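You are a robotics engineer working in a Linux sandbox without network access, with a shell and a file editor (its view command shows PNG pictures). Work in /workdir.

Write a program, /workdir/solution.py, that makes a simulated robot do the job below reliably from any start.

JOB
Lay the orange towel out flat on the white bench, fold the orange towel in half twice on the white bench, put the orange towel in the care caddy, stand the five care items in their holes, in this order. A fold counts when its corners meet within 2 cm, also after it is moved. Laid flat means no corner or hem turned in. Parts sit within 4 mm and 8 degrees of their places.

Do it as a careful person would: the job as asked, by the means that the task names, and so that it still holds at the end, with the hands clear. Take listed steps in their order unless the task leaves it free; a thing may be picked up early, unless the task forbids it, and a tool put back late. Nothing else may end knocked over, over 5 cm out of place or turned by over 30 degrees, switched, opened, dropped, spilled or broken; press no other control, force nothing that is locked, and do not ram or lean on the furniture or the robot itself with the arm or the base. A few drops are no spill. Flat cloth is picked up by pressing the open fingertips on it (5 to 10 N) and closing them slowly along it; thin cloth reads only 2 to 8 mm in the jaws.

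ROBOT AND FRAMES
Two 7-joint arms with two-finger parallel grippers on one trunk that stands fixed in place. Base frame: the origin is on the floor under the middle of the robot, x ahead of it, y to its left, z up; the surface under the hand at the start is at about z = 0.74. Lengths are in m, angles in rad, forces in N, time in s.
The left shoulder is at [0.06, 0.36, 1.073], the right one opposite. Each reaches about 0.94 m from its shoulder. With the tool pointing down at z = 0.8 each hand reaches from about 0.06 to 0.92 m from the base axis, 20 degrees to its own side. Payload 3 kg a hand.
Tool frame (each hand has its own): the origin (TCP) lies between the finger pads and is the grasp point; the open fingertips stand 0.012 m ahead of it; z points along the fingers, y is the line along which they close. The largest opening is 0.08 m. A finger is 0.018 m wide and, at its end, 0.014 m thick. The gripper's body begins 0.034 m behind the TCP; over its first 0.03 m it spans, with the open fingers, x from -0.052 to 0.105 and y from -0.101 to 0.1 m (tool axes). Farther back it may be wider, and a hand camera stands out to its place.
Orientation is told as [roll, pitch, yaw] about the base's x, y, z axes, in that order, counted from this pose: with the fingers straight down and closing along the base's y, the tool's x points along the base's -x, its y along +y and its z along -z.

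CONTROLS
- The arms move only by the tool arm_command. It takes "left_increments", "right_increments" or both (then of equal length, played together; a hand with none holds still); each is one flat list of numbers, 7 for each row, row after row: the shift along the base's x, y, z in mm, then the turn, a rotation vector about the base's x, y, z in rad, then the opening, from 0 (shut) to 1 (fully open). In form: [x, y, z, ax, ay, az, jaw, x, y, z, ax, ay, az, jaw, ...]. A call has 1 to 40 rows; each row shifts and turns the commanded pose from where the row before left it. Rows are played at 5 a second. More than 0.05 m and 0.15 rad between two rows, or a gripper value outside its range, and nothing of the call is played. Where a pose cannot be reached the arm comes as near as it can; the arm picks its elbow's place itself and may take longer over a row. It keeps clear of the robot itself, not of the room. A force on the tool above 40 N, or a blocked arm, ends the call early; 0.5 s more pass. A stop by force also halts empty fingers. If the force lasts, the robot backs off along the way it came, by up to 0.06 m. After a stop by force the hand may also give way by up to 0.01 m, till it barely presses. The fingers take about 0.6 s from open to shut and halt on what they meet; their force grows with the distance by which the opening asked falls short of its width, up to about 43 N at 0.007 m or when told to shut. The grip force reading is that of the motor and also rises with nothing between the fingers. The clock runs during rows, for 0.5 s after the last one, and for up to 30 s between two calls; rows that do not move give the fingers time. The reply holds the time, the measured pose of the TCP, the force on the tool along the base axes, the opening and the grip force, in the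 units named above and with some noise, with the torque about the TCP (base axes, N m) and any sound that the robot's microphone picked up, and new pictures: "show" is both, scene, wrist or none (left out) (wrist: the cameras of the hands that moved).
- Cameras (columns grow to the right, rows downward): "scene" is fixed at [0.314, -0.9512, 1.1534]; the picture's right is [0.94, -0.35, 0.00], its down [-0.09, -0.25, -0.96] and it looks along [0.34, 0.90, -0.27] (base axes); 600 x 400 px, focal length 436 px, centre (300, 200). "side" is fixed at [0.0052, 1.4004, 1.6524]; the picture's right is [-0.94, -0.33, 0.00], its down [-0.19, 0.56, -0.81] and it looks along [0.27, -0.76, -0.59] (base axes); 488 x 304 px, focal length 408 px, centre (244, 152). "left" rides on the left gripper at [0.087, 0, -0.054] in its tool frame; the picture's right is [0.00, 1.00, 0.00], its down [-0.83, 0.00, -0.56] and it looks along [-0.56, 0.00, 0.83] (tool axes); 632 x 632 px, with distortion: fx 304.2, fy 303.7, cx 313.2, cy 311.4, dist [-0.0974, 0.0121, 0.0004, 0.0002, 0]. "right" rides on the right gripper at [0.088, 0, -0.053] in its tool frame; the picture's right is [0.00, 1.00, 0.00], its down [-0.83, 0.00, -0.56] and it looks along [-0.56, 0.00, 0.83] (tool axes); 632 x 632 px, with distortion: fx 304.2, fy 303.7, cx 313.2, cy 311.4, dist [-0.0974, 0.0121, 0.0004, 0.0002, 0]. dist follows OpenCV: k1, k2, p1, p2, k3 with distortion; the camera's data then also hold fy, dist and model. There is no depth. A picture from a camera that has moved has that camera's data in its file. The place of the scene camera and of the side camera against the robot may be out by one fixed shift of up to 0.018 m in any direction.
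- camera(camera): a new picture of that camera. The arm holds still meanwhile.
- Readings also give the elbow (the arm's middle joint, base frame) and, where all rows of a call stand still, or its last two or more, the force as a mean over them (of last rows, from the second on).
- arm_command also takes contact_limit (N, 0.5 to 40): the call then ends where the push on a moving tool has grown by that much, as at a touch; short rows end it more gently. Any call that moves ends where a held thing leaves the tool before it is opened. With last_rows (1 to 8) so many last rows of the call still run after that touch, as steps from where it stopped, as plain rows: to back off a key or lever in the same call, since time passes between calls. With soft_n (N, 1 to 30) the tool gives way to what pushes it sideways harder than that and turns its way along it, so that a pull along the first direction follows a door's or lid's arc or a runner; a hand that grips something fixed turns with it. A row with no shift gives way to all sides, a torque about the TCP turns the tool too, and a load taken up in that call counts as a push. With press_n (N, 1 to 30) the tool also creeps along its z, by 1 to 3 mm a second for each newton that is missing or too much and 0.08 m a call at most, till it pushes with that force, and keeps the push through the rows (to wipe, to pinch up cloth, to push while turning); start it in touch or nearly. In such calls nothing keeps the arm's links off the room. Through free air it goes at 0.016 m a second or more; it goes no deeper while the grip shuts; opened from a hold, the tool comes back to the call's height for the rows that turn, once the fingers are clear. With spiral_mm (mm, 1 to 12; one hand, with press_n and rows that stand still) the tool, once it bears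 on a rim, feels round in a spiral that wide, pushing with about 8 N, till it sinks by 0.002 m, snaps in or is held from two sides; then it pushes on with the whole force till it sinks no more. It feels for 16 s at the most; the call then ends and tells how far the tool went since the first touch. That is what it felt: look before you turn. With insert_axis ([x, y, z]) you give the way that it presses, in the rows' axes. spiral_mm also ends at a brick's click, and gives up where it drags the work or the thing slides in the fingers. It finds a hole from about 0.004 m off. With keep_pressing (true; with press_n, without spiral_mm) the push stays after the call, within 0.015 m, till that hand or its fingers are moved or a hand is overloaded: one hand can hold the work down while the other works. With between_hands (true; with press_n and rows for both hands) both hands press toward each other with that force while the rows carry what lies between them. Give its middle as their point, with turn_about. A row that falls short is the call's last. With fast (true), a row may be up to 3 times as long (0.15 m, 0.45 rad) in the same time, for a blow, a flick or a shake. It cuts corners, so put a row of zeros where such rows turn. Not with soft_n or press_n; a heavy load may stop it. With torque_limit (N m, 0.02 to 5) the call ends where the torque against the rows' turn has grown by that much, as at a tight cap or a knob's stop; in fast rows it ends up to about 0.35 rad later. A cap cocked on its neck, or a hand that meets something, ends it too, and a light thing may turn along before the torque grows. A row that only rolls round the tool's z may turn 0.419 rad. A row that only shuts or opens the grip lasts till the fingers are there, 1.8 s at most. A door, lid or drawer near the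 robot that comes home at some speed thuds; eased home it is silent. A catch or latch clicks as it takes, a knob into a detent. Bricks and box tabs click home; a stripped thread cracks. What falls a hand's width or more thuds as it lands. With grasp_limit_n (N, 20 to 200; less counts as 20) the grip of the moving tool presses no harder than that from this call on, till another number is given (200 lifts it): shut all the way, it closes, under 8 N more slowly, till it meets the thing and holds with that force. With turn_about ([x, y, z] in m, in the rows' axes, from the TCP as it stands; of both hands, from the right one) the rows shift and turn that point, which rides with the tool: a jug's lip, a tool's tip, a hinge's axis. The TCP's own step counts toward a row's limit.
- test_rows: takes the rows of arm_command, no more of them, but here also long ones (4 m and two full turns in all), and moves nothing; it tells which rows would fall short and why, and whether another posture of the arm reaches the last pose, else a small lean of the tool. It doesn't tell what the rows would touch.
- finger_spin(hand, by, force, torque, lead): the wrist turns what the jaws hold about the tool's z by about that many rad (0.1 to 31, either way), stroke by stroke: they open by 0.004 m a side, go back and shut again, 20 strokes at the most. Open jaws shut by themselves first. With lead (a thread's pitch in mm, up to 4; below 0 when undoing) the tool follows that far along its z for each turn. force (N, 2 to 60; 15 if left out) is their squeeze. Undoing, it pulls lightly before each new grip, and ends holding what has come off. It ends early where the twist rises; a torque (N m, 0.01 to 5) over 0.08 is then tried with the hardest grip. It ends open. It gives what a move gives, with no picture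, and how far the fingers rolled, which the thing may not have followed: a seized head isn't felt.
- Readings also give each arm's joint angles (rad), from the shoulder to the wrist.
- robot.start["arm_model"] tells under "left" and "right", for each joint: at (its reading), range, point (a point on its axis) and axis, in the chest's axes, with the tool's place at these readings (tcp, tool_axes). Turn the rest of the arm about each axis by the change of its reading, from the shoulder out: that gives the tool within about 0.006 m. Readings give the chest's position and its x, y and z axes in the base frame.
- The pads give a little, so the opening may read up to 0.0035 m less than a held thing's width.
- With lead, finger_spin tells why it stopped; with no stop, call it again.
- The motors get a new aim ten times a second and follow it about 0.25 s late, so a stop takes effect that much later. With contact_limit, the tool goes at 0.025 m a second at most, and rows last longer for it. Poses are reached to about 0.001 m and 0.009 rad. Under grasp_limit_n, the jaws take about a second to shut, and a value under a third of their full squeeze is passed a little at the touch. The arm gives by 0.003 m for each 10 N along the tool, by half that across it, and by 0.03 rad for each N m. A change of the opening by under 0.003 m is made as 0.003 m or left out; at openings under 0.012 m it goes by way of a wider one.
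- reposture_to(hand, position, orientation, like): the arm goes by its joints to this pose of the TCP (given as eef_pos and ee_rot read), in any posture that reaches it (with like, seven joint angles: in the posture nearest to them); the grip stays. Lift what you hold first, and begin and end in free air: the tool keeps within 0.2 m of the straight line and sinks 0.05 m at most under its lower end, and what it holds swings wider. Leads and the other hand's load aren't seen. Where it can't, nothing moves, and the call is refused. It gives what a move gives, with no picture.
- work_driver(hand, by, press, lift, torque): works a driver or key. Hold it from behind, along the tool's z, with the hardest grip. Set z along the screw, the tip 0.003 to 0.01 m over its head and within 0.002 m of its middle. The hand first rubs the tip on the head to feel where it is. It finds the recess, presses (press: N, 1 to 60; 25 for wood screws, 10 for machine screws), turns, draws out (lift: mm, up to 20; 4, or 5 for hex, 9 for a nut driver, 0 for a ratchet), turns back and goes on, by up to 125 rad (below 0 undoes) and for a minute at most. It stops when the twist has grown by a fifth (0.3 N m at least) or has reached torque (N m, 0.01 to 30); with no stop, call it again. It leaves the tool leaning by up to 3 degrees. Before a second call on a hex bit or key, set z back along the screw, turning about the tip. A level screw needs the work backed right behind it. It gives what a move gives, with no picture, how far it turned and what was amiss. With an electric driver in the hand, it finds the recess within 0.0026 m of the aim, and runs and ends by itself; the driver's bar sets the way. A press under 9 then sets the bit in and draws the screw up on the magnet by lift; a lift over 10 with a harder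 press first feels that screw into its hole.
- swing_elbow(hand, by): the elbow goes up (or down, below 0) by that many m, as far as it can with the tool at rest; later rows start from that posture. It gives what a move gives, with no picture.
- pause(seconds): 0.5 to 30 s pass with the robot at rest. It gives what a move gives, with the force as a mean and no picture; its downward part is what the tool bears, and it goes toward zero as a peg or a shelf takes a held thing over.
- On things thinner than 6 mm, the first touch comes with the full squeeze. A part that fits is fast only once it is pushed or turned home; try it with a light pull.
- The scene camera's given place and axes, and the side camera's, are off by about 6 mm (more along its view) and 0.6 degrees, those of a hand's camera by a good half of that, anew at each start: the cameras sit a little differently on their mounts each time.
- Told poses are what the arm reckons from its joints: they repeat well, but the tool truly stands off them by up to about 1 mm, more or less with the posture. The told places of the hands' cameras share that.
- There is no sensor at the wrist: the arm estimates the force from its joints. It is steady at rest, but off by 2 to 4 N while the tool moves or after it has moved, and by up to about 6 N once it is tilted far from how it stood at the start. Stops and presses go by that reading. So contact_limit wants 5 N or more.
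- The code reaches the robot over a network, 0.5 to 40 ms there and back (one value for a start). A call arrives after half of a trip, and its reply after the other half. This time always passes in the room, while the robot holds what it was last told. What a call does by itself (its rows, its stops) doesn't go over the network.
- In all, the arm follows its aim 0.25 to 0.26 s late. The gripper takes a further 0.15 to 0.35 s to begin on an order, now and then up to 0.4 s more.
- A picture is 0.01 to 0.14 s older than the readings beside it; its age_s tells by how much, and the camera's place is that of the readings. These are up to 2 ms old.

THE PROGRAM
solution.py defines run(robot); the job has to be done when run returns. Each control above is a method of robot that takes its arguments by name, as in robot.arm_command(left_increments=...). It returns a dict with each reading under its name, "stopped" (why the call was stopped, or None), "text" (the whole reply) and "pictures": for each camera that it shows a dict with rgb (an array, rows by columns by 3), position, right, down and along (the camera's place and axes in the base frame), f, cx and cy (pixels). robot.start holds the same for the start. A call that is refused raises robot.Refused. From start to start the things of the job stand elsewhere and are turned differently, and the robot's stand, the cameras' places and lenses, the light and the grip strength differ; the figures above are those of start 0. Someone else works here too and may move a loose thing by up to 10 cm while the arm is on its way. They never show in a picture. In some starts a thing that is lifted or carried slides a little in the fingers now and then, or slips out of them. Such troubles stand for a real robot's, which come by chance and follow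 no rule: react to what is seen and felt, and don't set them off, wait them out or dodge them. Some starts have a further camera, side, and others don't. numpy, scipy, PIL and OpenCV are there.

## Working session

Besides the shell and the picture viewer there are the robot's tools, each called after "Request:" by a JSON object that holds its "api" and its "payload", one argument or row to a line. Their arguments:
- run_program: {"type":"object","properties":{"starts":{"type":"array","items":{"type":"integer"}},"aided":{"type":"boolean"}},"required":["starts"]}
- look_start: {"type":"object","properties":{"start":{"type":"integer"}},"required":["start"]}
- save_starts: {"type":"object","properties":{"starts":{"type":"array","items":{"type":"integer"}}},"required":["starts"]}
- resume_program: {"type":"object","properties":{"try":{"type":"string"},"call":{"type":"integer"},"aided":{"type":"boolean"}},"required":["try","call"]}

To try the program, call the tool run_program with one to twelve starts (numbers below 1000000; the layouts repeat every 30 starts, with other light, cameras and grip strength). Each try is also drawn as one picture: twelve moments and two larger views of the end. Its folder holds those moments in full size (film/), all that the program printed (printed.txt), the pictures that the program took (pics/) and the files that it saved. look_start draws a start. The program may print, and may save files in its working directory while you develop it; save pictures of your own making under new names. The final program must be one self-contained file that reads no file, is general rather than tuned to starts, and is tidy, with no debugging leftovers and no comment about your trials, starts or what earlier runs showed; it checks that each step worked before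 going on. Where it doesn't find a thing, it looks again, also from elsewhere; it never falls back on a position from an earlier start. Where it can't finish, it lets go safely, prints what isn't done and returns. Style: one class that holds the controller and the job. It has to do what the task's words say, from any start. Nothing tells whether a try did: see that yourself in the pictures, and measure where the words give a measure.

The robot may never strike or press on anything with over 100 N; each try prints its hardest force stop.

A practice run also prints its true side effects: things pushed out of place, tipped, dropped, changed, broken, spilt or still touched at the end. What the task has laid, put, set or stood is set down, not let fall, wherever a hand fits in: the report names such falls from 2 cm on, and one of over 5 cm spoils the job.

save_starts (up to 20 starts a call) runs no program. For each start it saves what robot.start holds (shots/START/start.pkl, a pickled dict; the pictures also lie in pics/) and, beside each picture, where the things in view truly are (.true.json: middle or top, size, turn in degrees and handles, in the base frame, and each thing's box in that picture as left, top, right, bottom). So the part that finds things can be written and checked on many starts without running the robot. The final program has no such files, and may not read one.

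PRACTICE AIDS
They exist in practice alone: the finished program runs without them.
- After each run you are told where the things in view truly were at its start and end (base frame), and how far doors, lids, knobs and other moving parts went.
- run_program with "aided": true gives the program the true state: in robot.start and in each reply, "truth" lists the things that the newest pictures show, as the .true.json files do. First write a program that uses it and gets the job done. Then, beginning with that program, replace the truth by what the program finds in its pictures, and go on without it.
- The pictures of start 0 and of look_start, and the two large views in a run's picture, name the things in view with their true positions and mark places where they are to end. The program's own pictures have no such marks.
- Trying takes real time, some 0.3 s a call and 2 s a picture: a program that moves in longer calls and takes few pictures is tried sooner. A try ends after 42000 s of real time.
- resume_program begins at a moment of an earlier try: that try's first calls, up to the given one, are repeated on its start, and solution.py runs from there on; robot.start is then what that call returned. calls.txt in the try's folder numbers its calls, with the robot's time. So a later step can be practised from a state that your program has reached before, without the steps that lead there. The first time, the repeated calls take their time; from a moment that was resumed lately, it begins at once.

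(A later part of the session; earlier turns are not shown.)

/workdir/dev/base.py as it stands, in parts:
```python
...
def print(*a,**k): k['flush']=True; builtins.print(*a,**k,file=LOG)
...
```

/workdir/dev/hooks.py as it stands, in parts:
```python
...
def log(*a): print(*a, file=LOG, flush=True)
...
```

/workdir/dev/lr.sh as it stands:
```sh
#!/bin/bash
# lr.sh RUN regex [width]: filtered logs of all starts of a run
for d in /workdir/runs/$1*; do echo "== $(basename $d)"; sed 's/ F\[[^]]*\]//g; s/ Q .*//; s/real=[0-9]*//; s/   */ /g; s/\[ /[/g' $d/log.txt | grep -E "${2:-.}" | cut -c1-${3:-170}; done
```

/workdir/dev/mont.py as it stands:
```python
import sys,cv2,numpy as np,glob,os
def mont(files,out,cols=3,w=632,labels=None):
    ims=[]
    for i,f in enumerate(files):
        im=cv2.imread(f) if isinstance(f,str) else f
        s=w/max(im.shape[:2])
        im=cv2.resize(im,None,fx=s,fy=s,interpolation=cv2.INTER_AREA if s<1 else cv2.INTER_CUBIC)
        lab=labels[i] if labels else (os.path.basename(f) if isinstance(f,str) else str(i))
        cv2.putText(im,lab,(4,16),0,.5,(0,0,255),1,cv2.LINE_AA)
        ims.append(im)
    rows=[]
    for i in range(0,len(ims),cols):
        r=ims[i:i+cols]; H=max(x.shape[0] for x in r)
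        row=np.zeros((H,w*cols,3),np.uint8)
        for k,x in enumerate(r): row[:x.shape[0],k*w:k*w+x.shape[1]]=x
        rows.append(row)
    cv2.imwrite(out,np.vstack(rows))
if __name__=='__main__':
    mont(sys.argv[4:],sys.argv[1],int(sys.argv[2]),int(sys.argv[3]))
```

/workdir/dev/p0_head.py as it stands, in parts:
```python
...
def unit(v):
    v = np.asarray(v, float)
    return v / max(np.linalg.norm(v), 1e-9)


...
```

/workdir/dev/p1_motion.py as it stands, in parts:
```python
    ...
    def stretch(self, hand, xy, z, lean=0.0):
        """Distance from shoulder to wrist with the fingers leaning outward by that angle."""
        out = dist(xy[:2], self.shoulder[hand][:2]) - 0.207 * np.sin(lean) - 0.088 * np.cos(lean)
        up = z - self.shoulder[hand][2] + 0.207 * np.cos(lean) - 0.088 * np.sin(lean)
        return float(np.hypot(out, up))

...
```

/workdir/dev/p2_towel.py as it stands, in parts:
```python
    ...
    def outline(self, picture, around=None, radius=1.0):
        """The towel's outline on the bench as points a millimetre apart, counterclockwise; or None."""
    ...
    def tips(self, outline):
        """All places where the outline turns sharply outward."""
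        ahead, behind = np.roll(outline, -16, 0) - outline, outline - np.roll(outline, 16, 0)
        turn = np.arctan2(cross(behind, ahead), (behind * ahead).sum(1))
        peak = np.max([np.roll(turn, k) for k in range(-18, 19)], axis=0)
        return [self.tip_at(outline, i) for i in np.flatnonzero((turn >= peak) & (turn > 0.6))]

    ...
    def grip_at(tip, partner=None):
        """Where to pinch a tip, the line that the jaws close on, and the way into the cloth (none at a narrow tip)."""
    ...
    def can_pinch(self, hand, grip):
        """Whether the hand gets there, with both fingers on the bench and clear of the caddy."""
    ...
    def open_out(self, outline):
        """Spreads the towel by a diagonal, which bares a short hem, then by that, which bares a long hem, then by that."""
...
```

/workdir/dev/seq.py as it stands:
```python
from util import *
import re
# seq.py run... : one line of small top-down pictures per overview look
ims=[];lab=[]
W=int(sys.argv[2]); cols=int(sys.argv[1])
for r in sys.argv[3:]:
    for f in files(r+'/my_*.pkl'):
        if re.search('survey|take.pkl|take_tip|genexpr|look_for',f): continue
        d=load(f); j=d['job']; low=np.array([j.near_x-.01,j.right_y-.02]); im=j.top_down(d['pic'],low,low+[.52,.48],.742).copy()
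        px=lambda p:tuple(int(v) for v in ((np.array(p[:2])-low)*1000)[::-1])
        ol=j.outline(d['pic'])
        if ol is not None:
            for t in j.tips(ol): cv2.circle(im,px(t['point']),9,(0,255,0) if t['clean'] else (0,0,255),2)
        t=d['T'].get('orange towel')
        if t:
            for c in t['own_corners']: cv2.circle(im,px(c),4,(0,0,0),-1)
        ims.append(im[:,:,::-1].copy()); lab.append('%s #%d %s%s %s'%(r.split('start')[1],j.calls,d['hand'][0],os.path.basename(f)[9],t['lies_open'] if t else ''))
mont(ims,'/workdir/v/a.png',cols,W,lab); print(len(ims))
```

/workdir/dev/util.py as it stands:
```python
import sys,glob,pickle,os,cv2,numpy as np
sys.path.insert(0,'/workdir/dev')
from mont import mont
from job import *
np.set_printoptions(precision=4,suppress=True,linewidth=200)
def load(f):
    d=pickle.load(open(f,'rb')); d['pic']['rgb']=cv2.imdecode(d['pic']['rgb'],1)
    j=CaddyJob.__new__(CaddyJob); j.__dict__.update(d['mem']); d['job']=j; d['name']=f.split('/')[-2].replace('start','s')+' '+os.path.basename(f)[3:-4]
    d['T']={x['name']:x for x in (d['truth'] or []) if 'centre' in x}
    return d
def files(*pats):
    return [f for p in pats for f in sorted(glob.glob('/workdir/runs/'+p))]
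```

```bash
cd /workdir/dev; python3 seq.py 9 200 033_start0 033_start2 033_start3 033_start7
```

```text
42
```

View /workdir/v/a.png

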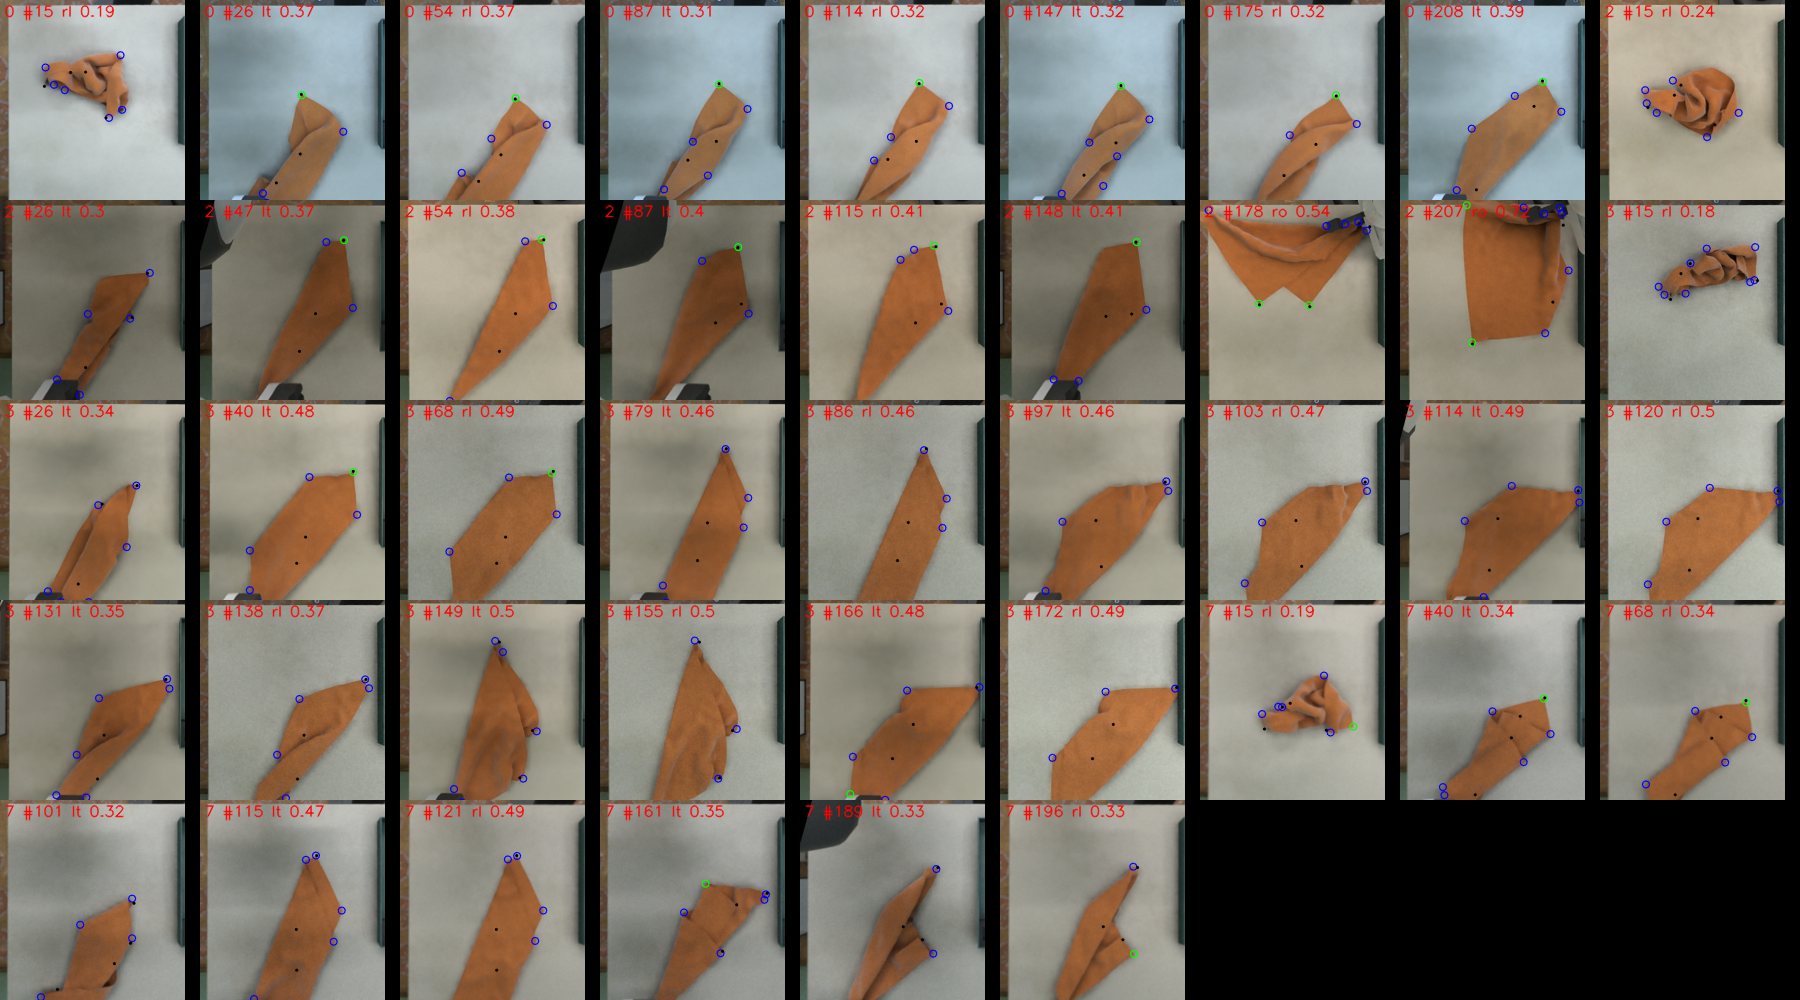

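```bash
cd /workdir/dev; sed 's/ Q .*//; s/real=[0-9]*//; s/   */ /g; s/\[ /[/g' ../runs/033_start0/log.txt | sed -n 28,75p | cut -c1-150 | sed 's/(\[\[.*//'; ./lr.sh 033 '^< take ' 40 | awk '/==/{printf "\n%s ",$2;next}{printf "%s ",substr($3,1,1)}'
```

```text
 PIC 7 #17 right take 
 #18 t=24.2 r[0.4 -0.29 0.764 0.054 0.014 1.859] F[1.3, -0.7, 0.5] w0.0361 g0 
 #19 t=26.7 r[0.415 -0.286 0.759 0.062 0.018 1.859] F[-0.8, -0.1, 2.5] w0.0072 g0 {'press_n': 6}
 #20 t=28.0 r[0.415 -0.285 0.759 0.06 0.013 1.859] F[0.4, 0.1, 3.9] w0.0027 g35 
 #21 t=29.1 r[0.415 -0.285 0.772 -0.002 0.001 1.857] F[0.5, -0.9, 0.6] w0.0027 g36 
< take True t=29 #21 
> trail 
 #22 t=32.6 r[0.489 -0.163 1.28 -0.001 0.003 2.54 ] F[0.3, -0.9, -1.4] w0.0026 g35 
 #23 t=38.5 r[0.49 -0.164 1.28 0. 0. 2.538] F[-0.4, -1.4, -0.6] w0.0026 g35 {'fast': True}
 #24 t=46.2 r[0.795 -0.287 0.781 0.002 -0.002 2.545] F[1.3, -0.4, -0.4] w0.0026 g35 
< trail True t=46 #24 
 #25 t=48.7 l[0.51 -0.07 1.11 -0.302 -0.003 -0.001] F[-1.0, -0.2, -0.3] w0.0800 g0 
 PIC 8 #26 left take_diagonal 
 #27 t=50.3 r[0.794 -0.287 0.781 0.001 -0.001 2.545] F[-0.2, -1.3, 0.4] w0.0449 g0 
 #28 t=51.5 r[0.795 -0.287 0.861 0. 0. 2.545] F[-0.1, -0.6, -2.3] w0.0449 g0 
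 #29 t=53.8 l[0.419 0.3 1.1 0. -0.005 0.003] F[-1.1, 0.7, -0.7] w0.0800 g0 
> take {right: tip[0.474 -0.161] a85 f0.8 l0.056/0.092} [0.795 -0.287] 
 #30 t=59.3 r[0.498 -0.15 0.84 -0.002 0.001 -0.414] F[-0.1, -1.5, 0.5] w0.0357 g0 
 PIC 9 #31 right take 
 #32 t=60.9 r[0.488 -0.167 0.763 0.025 0.052 -0.413] F[-0.7, -1.3, -0.1] w0.0357 g0 
 #33 t=62.9 r[0.494 -0.152 0.756 0.025 0.052 -0.412] F[1.3, -2.0, -0.9] w0.0075 g0 {'press_n': 6}
 #34 t=64.0 r[0.494 -0.152 0.756 0.025 0.052 -0.412] F[1.4, -1.8, -1.0] w0.0000 g33 
 #35 t=65.1 r[0.493 -0.153 0.77 -0.003 0.003 -0.412] F[-1.0, -1.2, -1.1] w0.0000 g34 
 #36 t=66.5 r[0.493 -0.153 0.77 -0.003 0.003 -0.412] F[-1.0, -1.3, -1.0] w0.0452 g0 
 #37 t=67.6 r[0.494 -0.152 0.85 -0.003 -0.003 -0.414] F[-0.1, -0.8, -0.2] w0.0452 g0 
 PIC 10 #38 right take 
 #39 t=69.2 r[0.493 -0.165 0.763 0.025 0.051 -0.412] F[-0.5, -0.4, -0.3] w0.0363 g0 
 #40 t=71.7 r[0.498 -0.149 0.754 0.027 0.057 -0.412] F[-0.6, -1.1, 2.0] w0.0082 g0 {'press_n': 6}
 #41 t=77.4 r[0.498 -0.149 0.754 0.027 0.057 -0.412] F[-0.5, -1.3, 1.2] w0.0000 g6 
 #42 t=78.6 r[0.499 -0.15 0.767 -0.002 -0.001 -0.412] F[0.3, -0.5, -0.6] w0.0000 g6 
 #43 t=80.1 r[0.499 -0.15 0.767 -0.002 -0.001 -0.412] F[0.3, -0.5, -0.4] w0.0454 g0 
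 #44 t=81.2 r[0.498 -0.15 0.848 0. 0. -0.414] F[1.5, 0.1, -0.9] w0.0454 g0 
 PIC 11 #45 right take 
 #46 t=82.9 r[0.505 -0.146 0.763 0.026 0.06 -0.412] F[0.0, -1.5, 0.0] w0.0364 g0 
 #47 t=84.8 r[0.511 -0.131 0.753 0.024 0.056 -0.412] F[-1.6, -0.8, 4.7] w0.0085 g2 {'press_n': 6}
 #48 t=90.5 r[0.511 -0.131 0.753 0.024 0.056 -0.412] F[-1.5, -1.8, 2.7] w0.0017 g21 
 #49 t=91.3 r[0.511 -0.132 0.764 0.006 0.008 -0.412] F[0.3, -0.6, 0.4] w0.0000 g5 
 TEXT ['stopped in row 2 (right hand): the held thing left the tool; the commanded pose is now the measured one']
 #50 t=92.8 r[0.511 -0.132 0.764 0.006 0.008 -0.412] F[0.5, -0.9, 0.5] w0.0449 g0 
 #51 t=93.9 r[0.511 -0.131 0.844 -0.003 -0.001 -0.412] F[-0.2, 0.7, -0.1] w0.0449 g0 
< take False t=94 #51 
< take_diagonal False t=94 #51 
< open_out None t=94 #51 
 #52 t=96.4 r[0.592 -0.19 1.19 -0.295 0.004 0.001] F[-2.5, -1.8, 0.2] w0.0800 g0 
 #53 t=98.5 r[0.592 -0.19 1.19 -0.298 0.002 -0. ] F[0.1, -1.1, -1.5] w0.0800 g0 {'hand': 'right', 'position': [0.5918, -0.1896, 1.1901], 'orientation'
 PIC 12 #54 right lay_flat 
< lies_flat False
< best_hem None

033_start0 T F F T F F T F F T T 
033_start13 F T F F T F F T F T T 
033_start18 T F T T T T F F F T 
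033_start2 T T F F T F F T T T 
033_start20 T T T F T T T T T T 
033_start3 T T F T F T T T F T F T T 
033_start7 T F F T T F F T T F F T 
033_start8 T T T T T T T F T T T 
```

```bash
cd /workdir/dev; python3 seq.py 9 200 033_start8 033_start13 033_start18 033_start20; cat > pin.py <<'E'
import sys,glob,re
# pin.py RUN : press height, force and outcome of each pinch
for d in sorted(glob.glob('/workdir/runs/%s*'%sys.argv[1])):
    L=[l for l in open(d+'/log.txt') if re.match(r'\s+#\d',l)]; out=[]
    for i,l in enumerate(L):
        if 'press_n' in l and i+2<len(L):
            for m in re.finditer(r'([lr])\[([^]]*)\] F\[([^]]*)\]',l):
                z=float(m[2].split()[2]); F=float(m[3].split(',')[2])
                w=re.search(m[1]+r'\[[^]]*\] F\[[^]]*\] w([\d.]+)',L[i+2])
                out.append('%s%.0f/%.0fN/%s'%(m[1],(z-.74)*1000,F,'%.1f'%(float(w[1])*1000) if w else '?'))
    print(d.split('_')[-1],*out)
E
python3 pin.py 033
```

```text
46
start0 r19/2N/2.7 r16/-1N/0.0 r14/2N/0.0 r13/5N/0.0 r13/1N/0.0 r15/2N/0.0 r18/1N/0.0 r16/1N/2.3 r16/-0N/0.0 r16/1N/0.0 r15/0N/0.0 r16/-0N/0.0 r18/-0N/0.0 r14/1N/0.0 r13/8N/2.7 r15/1N/0.0 r14/2N/0.0 r14/0N/0.0 r19/-0N/0.0 r13/2N/0.0 r17/-0N/0.0 r13/2N/2.5 r14/-0N/0.0 r14/1N/2.0
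start13 r14/-0N/0.0 r14/1N/1.2 r14/6N/0.0 r20/6N/2.4 r14/-2N/0.0 r15/1N/0.0 r17/0N/0.0 r18/-2N/0.0 r14/2N/0.0 r14/1N/0.0 r16/4N/3.9 r14/0N/0.0 r14/6N/0.0 r14/1N/0.0 r15/-2N/0.0 r15/0N/0.0 r15/7N/0.0 r14/1N/1.8 r15/6N/1.8 r13/2N/0.0 r14/2N/1.8
start18 r18/2N/3.9 r17/1N/0.0 r13/4N/0.0 r16/-0N/0.0 r15/0N/0.0 r15/2N/0.0 r13/5N/2.6 r14/3N/2.3 l19/2N/1.6 r16/6N/1.8 l16/1N/0.0 r15/6N/2.1 l19/2N/0.0 l20/3N/0.0 l19/3N/0.0 r16/1N/2.3 l16/2N/0.0 l19/3N/0.0 l17/2N/2.3 r15/1N/0.0 r17/-1N/0.0 r20/1N/0.0 l19/3N/2.6 r17/-0N/0.0 r16/0N/0.0 r17/0N/2.1
start2 r15/4N/3.7 r16/-1N/0.0 r14/1N/2.0 r15/1N/0.0 r15/0N/0.0 r18/-1N/0.0 r14/7N/2.6 r15/-1N/0.0 r15/1N/0.0 r17/-1N/0.0 r16/0N/0.0 r16/1N/0.0 r16/-0N/0.0 r12/7N/2.6 l18/0N/0.0 l14/2N/0.0 l13/4N/2.4 r14/4N/0.0 r18/0N/0.0 r13/3N/2.4
start20 r20/4N/2.7 r16/6N/2.0 r16/6N/2.5 r14/-0N/0.0 r14/2N/1.5 l14/1N/0.0 l13/6N/0.0 l13/2N/1.8 r14/-1N/2.0 r15/7N/2.5 r13/6N/2.5 r12/6N/3.2
start3 r17/6N/2.8 r14/9N/3.4 l19/2N/0.0 l18/0N/0.0 l17/3N/0.0 r13/4N/1.7 r14/-2N/3.1 r14/4N/3.4 r12/6N/3.4 r16/9N/2.0 r14/-1N/3.1 r14/7N/3.4
start7 r15/3N/0.0 r15/2N/0.0 r19/0N/1.8 r17/-0N/0.0 r15/0N/0.0 r17/1N/0.0 r14/2N/0.0 r16/-0N/0.0 r19/-1N/0.0 r14/4N/2.2 r14/9N/2.5 r14/-1N/0.0 r16/0N/0.0 r18/0N/0.0 r16/0N/0.0 r14/6N/2.0 r20/1N/0.0 r19/1N/0.0 r18/-0N/2.0 r17/2N/0.0 r18/2N/0.0 r18/1N/0.0 r14/7N/2.5
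start8 r14/4N/3.0 r14/5N/0.0 r15/7N/2.6 l13/2N/0.0 l14/5N/1.9 r14/0N/0.0 r14/0N/0.0 r13/6N/2.6 l15/2N/1.9 r14/1N/2.6 r17/5N/2.6 r14/8N/3.3 r14/1N/1.9 l14/4N/3.3 r14/4N/2.2
```

View /workdir/v/a.png

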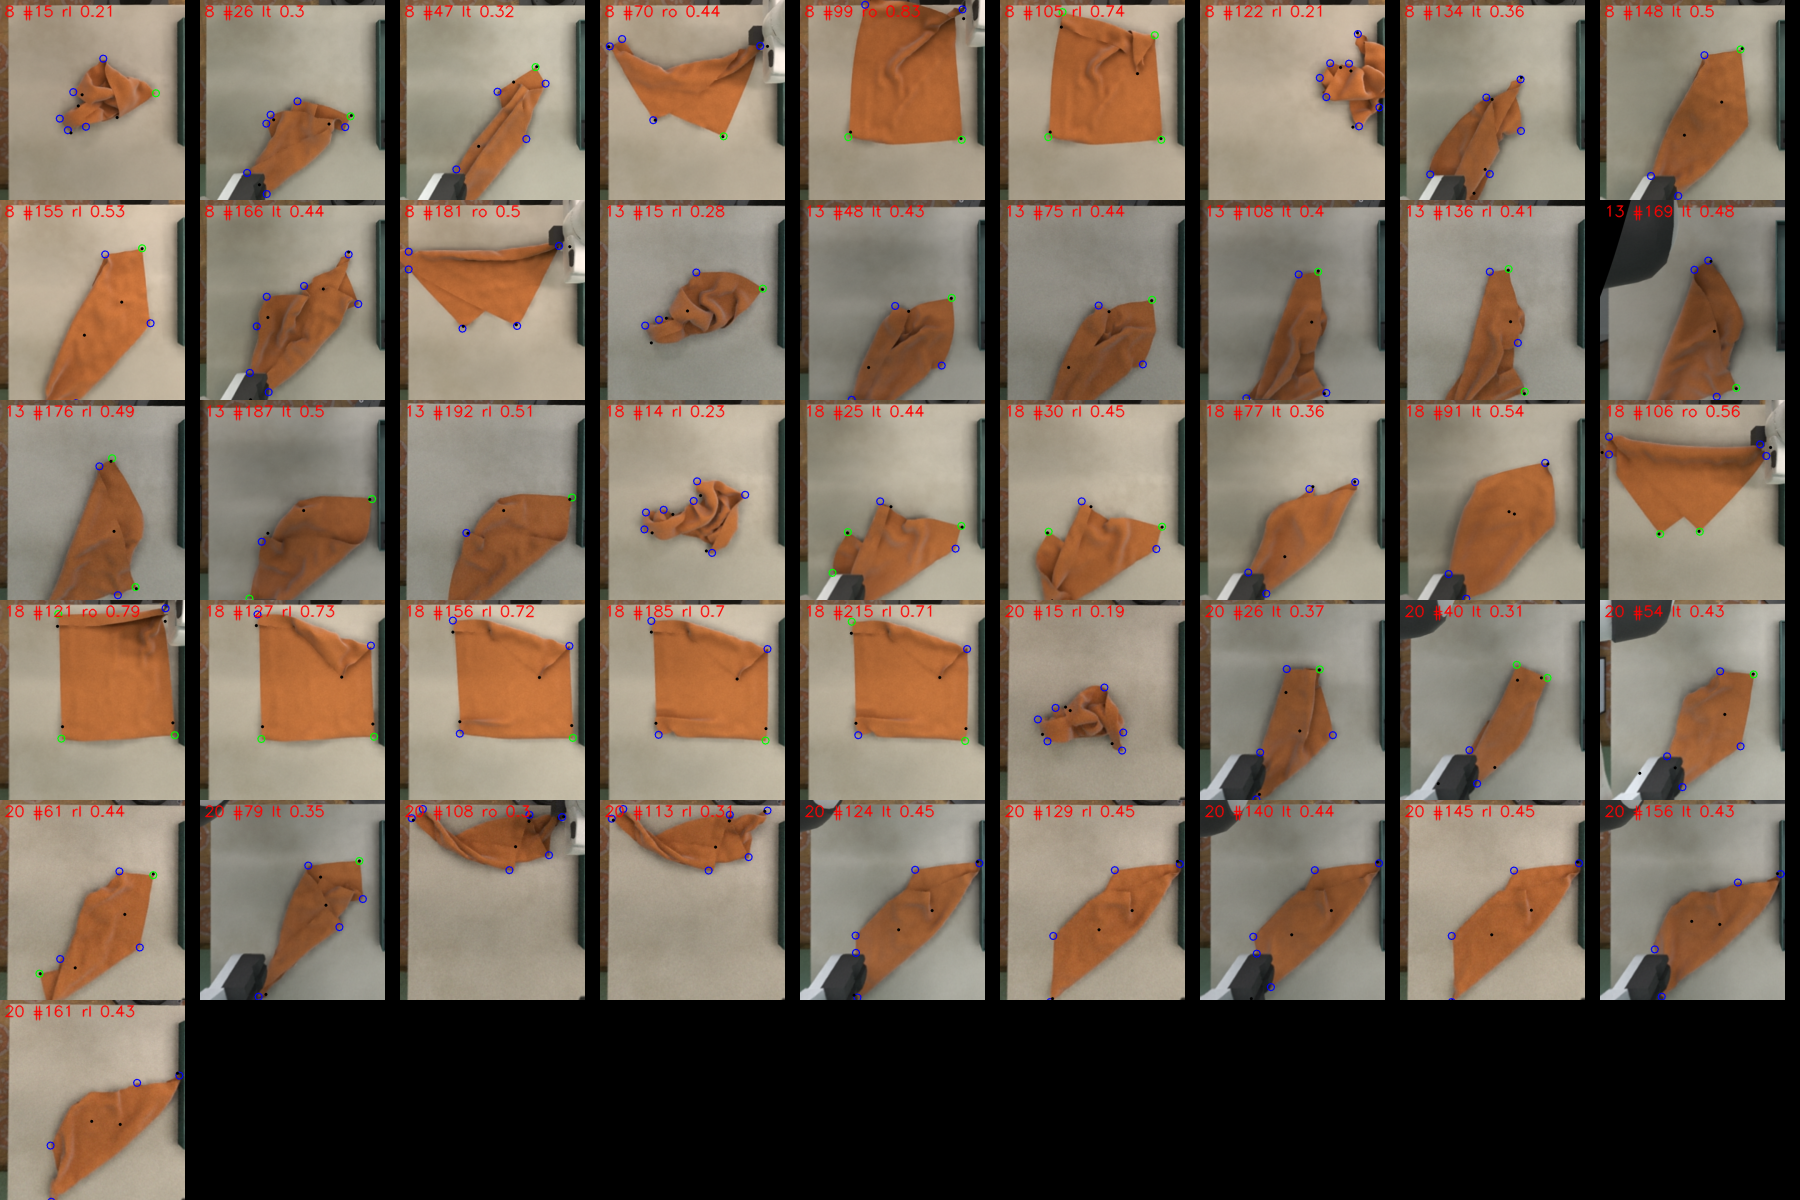

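```bash
cd /workdir/dev; sed 's/ F\[[^]]*\]//g; s/ Q .*//; s/real=[0-9]*//; s/   */ /g; s/\[ /[/g' ../runs/033_start8/log.txt | awk '/#92 /{p=1} /#123 /{p=0} p' | cut -c1-190; python3 - <<'E'
from util import *
for f in files('033_start8/my_*open_out.pkl','033_start18/my_*open_out.pkl','033_start2/my_*open_out.pkl'):
    d=load(f); j=d['job']; ol=j.outline(d['pic']); a=d['poses']['left'][:2]; print(d['name'],a)
    for t in j.tips(ol):
        o=a-t['point']
        if o[0]<-.13: print('   ',t['point'],round(t['angle']),round(np.linalg.norm(o),3),round(np.arccos(t['edges'][0]@unit(o)),2),j.can_pinch('right',j.grip_at(t,a)),j.stretch('right',t['point'],.752))
E
```

```text
 #92 t=191.2 l[0.47 -0.069 1.232 -0. 0.002 -1.569] w0.0019 g20 r[0.47 -0.291 1.231 0.005 0.002 1.571] w0.0026 g22 
 #93 t=198.2 l[0.47 -0.069 1.232 0. 0. -1.571] w0.0019 g21 r[0.47 -0.291 1.231 0.005 0. 1.572] w0.0026 g23 {'fast': True}
 #94 t=200.9 l[0.702 -0.069 1.172 0.281 -0.187 -1.57 ] w0.0019 g20 r[0.702 -0.292 1.173 -0.004 -0.002 1.564] w0.0026 g23 
 #95 t=206.2 l[0.329 -0.068 0.82 -0.002 -0.002 -1.573] w0.0019 g21 r[0.33 -0.292 0.82 -0.155 -0.038 1.577] w0.0026 g22 
< spread True t=206 #95 
 #96 t=207.6 r[0.329 -0.292 0.82 -0.155 -0.036 1.578] w0.0451 g0 
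 #97 t=208.7 r[0.329 -0.291 0.9 -0.155 -0.042 1.578] w0.0451 g0 
 #98 t=212.0 r[0.59 -0.239 1.19 -0.298 -0.001 -0.007] w0.0799 g0 
 PIC 18 #99 right open_out ([[0.623, -0.342, 0.742], [0.64, -0.056, 0.741], [0.329, -0.049, 0.809], [0.276, -0.292, 0.755]], 0.83)
< next_corner None
< open_out None t=212 #99 
 #100 t=213.6 l[0.45 -0.109 0.78 -0.002 0. -1.573] w0.0019 g21 
 #101 t=215.0 l[0.45 -0.108 0.78 0. 0. -1.573] w0.0451 g0 
 #102 t=216.1 l[0.451 -0.109 0.861 0. 0. -1.573] w0.0451 g0 
 #103 t=219.4 l[0.42 0.3 1.099 0. -0.001 0.007] w0.0451 g0 
 #104 t=220.2 r[0.59 -0.239 1.19 -0.3 -0.001 -0.002] w0.0799 g0 
 PIC 19 #105 right lay_flat ([[0.623, -0.343, 0.742], [0.64, -0.056, 0.741], [0.472, -0.117, 0.742], [0.351, -0.314, 0.743]], 0.74)
< lies_flat False
< best_hem {left: tip[0.644 -0.055] a97 f1.6 l0.275/0.206, right: tip[0.636 -0.349] a99 f1.4 l0.137/0.278}
> take {left: tip[0.644 -0.055] a97 f1.6 l0.275/0.206, right: tip[0.636 -0.349] a99 f1.4 l0.137/0.278} 
 #106 t=223.5 l[0.625 -0.073 0.84 0. -0.003 -1.515] w0.0363 g0 
 #107 t=226.8 r[0.62 -0.328 0.84 0. 0.002 1.367] w0.0363 g0 
 PIC 20 #108 left take ([[0.623, -0.343, 0.742], [0.64, -0.056, 0.741], [0.472, -0.117, 0.742], [0.351, -0.314, 0.743]], 0.74)
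 PIC 21 #109 right take ([[0.623, -0.343, 0.742], [0.64, -0.056, 0.741], [0.472, -0.117, 0.742], [0.351, -0.314, 0.743]], 0.74)
 #110 t=228.5 l[0.642 -0.079 0.763 -0.059 -0. -1.515] w0.0363 g0 r[0.638 -0.326 0.762 -0.065 0.013 1.365] w0.0363 g0 
 #111 t=230.8 l[0.627 -0.081 0.755 -0.054 -0.005 -1.512] w0.0056 g4 r[0.623 -0.322 0.754 -0.054 0.014 1.361] w0.0078 g1 {'press_n': 6}
 TEXT ['stopped in row 7 (left hand): the held thing left the tool; the commanded pose is now the measured one']
 #112 t=232.2 l[0.626 -0.081 0.754 -0.054 -0.005 -1.512] w0.0019 g34 r[0.623 -0.322 0.754 -0.056 0.014 1.361] w0.0026 g22 
 #113 t=233.3 l[0.626 -0.08 0.768 -0. 0.004 -1.514] w0.0019 g32 r[0.623 -0.322 0.768 0.001 0.002 1.361] w0.0026 g22 
< take True t=233 #113 
> spread 0.3550 0.2680 (0.4200, -0.0557) -1 
 #114 t=234.6 l[0.627 -0.08 0.891 -0.004 -0.003 -1.515] w0.0019 g33 r[0.623 -0.322 0.891 0.001 0.002 1.361] w0.0026 g22 
 #115 t=236.9 l[0.476 -0.057 1.119 0.003 0.002 -1.567] w0.0019 g33 r[0.476 -0.407 1.118 0.005 -0. 1.564] w0.0000 g8 
 TEXT ['stopped in row 7 (right hand): the held thing left the tool; the commanded pose is now the measured one']
< spread False t=237 #115 
 #116 t=239.8 l[0.451 -0.109 0.779 0.003 0.004 -1.567] w0.0019 g33 
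 #117 t=241.3 l[0.451 -0.109 0.779 0.003 0.002 -1.567] w0.0451 g0 r[0.476 -0.407 1.118 0.005 -0.001 1.564] w0.0448 g0 
 #118 t=242.5 l[0.451 -0.108 0.859 -0.007 -0.004 -1.567] w0.0451 g0 r[0.476 -0.407 1.198 0.003 -0. 1.564] w0.0448 g0 
 #119 t=245.8 l[0.419 0.299 1.101 0. 0.002 -0. ] w0.0451 g0 
 #120 t=249.1 r[0.59 -0.239 1.19 -0.302 0.006 -0.008] w0.0799 g0 
 #121 t=251.1 r[0.59 -0.238 1.19 -0.305 0.003 -0.005] w0.0799 g0 {'hand': 'right', 'position': [0.5898, -0.2388, 1.1896], 'orientation': [0.004, 0.302, -0.007], 'like': [0.22521327671513044,
 PIC 22 #122 right lay_flat ([[0.464, -0.081, 0.767], [0.455, -0.109, 0.776], [0.366, -0.065, 0.741], [0.611, -0.076, 0.756]], 0.21)
< lies_flat False
< best_hem None
> open_out <(780, 2)> 
> take_diagonal <(780, 2)> 
> take {right: tip[0.482 -0.162] a130 f6.6 l0.029/0.053} 
033_s8 014_r_open_out [ 0.4    -0.0584]
    [ 0.5921 -0.335 ] 100 0.337 0.22 True 0.4591570745895634
    [ 0.6344 -0.1525] 91 0.253 0.05 True 0.5351594563262858
033_s8 018_r_open_out [ 0.3287 -0.068 ]
    [ 0.6362 -0.3483] 100 0.416 1.04 True 0.5015726292875277
    [ 0.6431 -0.0538] 96 0.315 0.07 False 0.5820210810097832
033_s8 031_r_open_out [ 0.4003 -0.0583]
    [ 0.6143 -0.3115] 96 0.331 0.1 True 0.4821784846389513
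    [ 0.6073 -0.1698] 100 0.235 0.11 True 0.5045786266208917
033_s18 020_r_open_out [ 0.4014 -0.0078]
    [ 0.6284 -0.269 ] 92 0.346 0.07 True 0.5008950507353361
    [ 0.6222 -0.1657] 89 0.271 0.14 True 0.5195821295811294
033_s18 022_r_open_out [ 0.3282 -0.0184]
    [ 0.641  -0.2656] 97 0.399 1.02 True 0.5135026955692948
    [0.6313 0.029 ] 93 0.307 0.15 False 0.6139433822777183
033_s2 030_r_open_out [ 0.3378 -0.2095]
    [ 0.5465 -0.4758] 93 0.338 0.05 True 0.42757907078857593
    [ 0.5509 -0.346 ] 91 0.253 0.1 True 0.4189060125336104
033_s2 034_r_open_out [ 0.3296 -0.2193]
    [ 0.648  -0.4412] 87 0.388 0.8 True 0.5182901394587338
    [ 0.6234 -0.2511] 126 0.296 0.37 True 0.49900691361734667
    [ 0.4605 -0.1903] 141 0.134 0.22 False 0.3651117053707938
```

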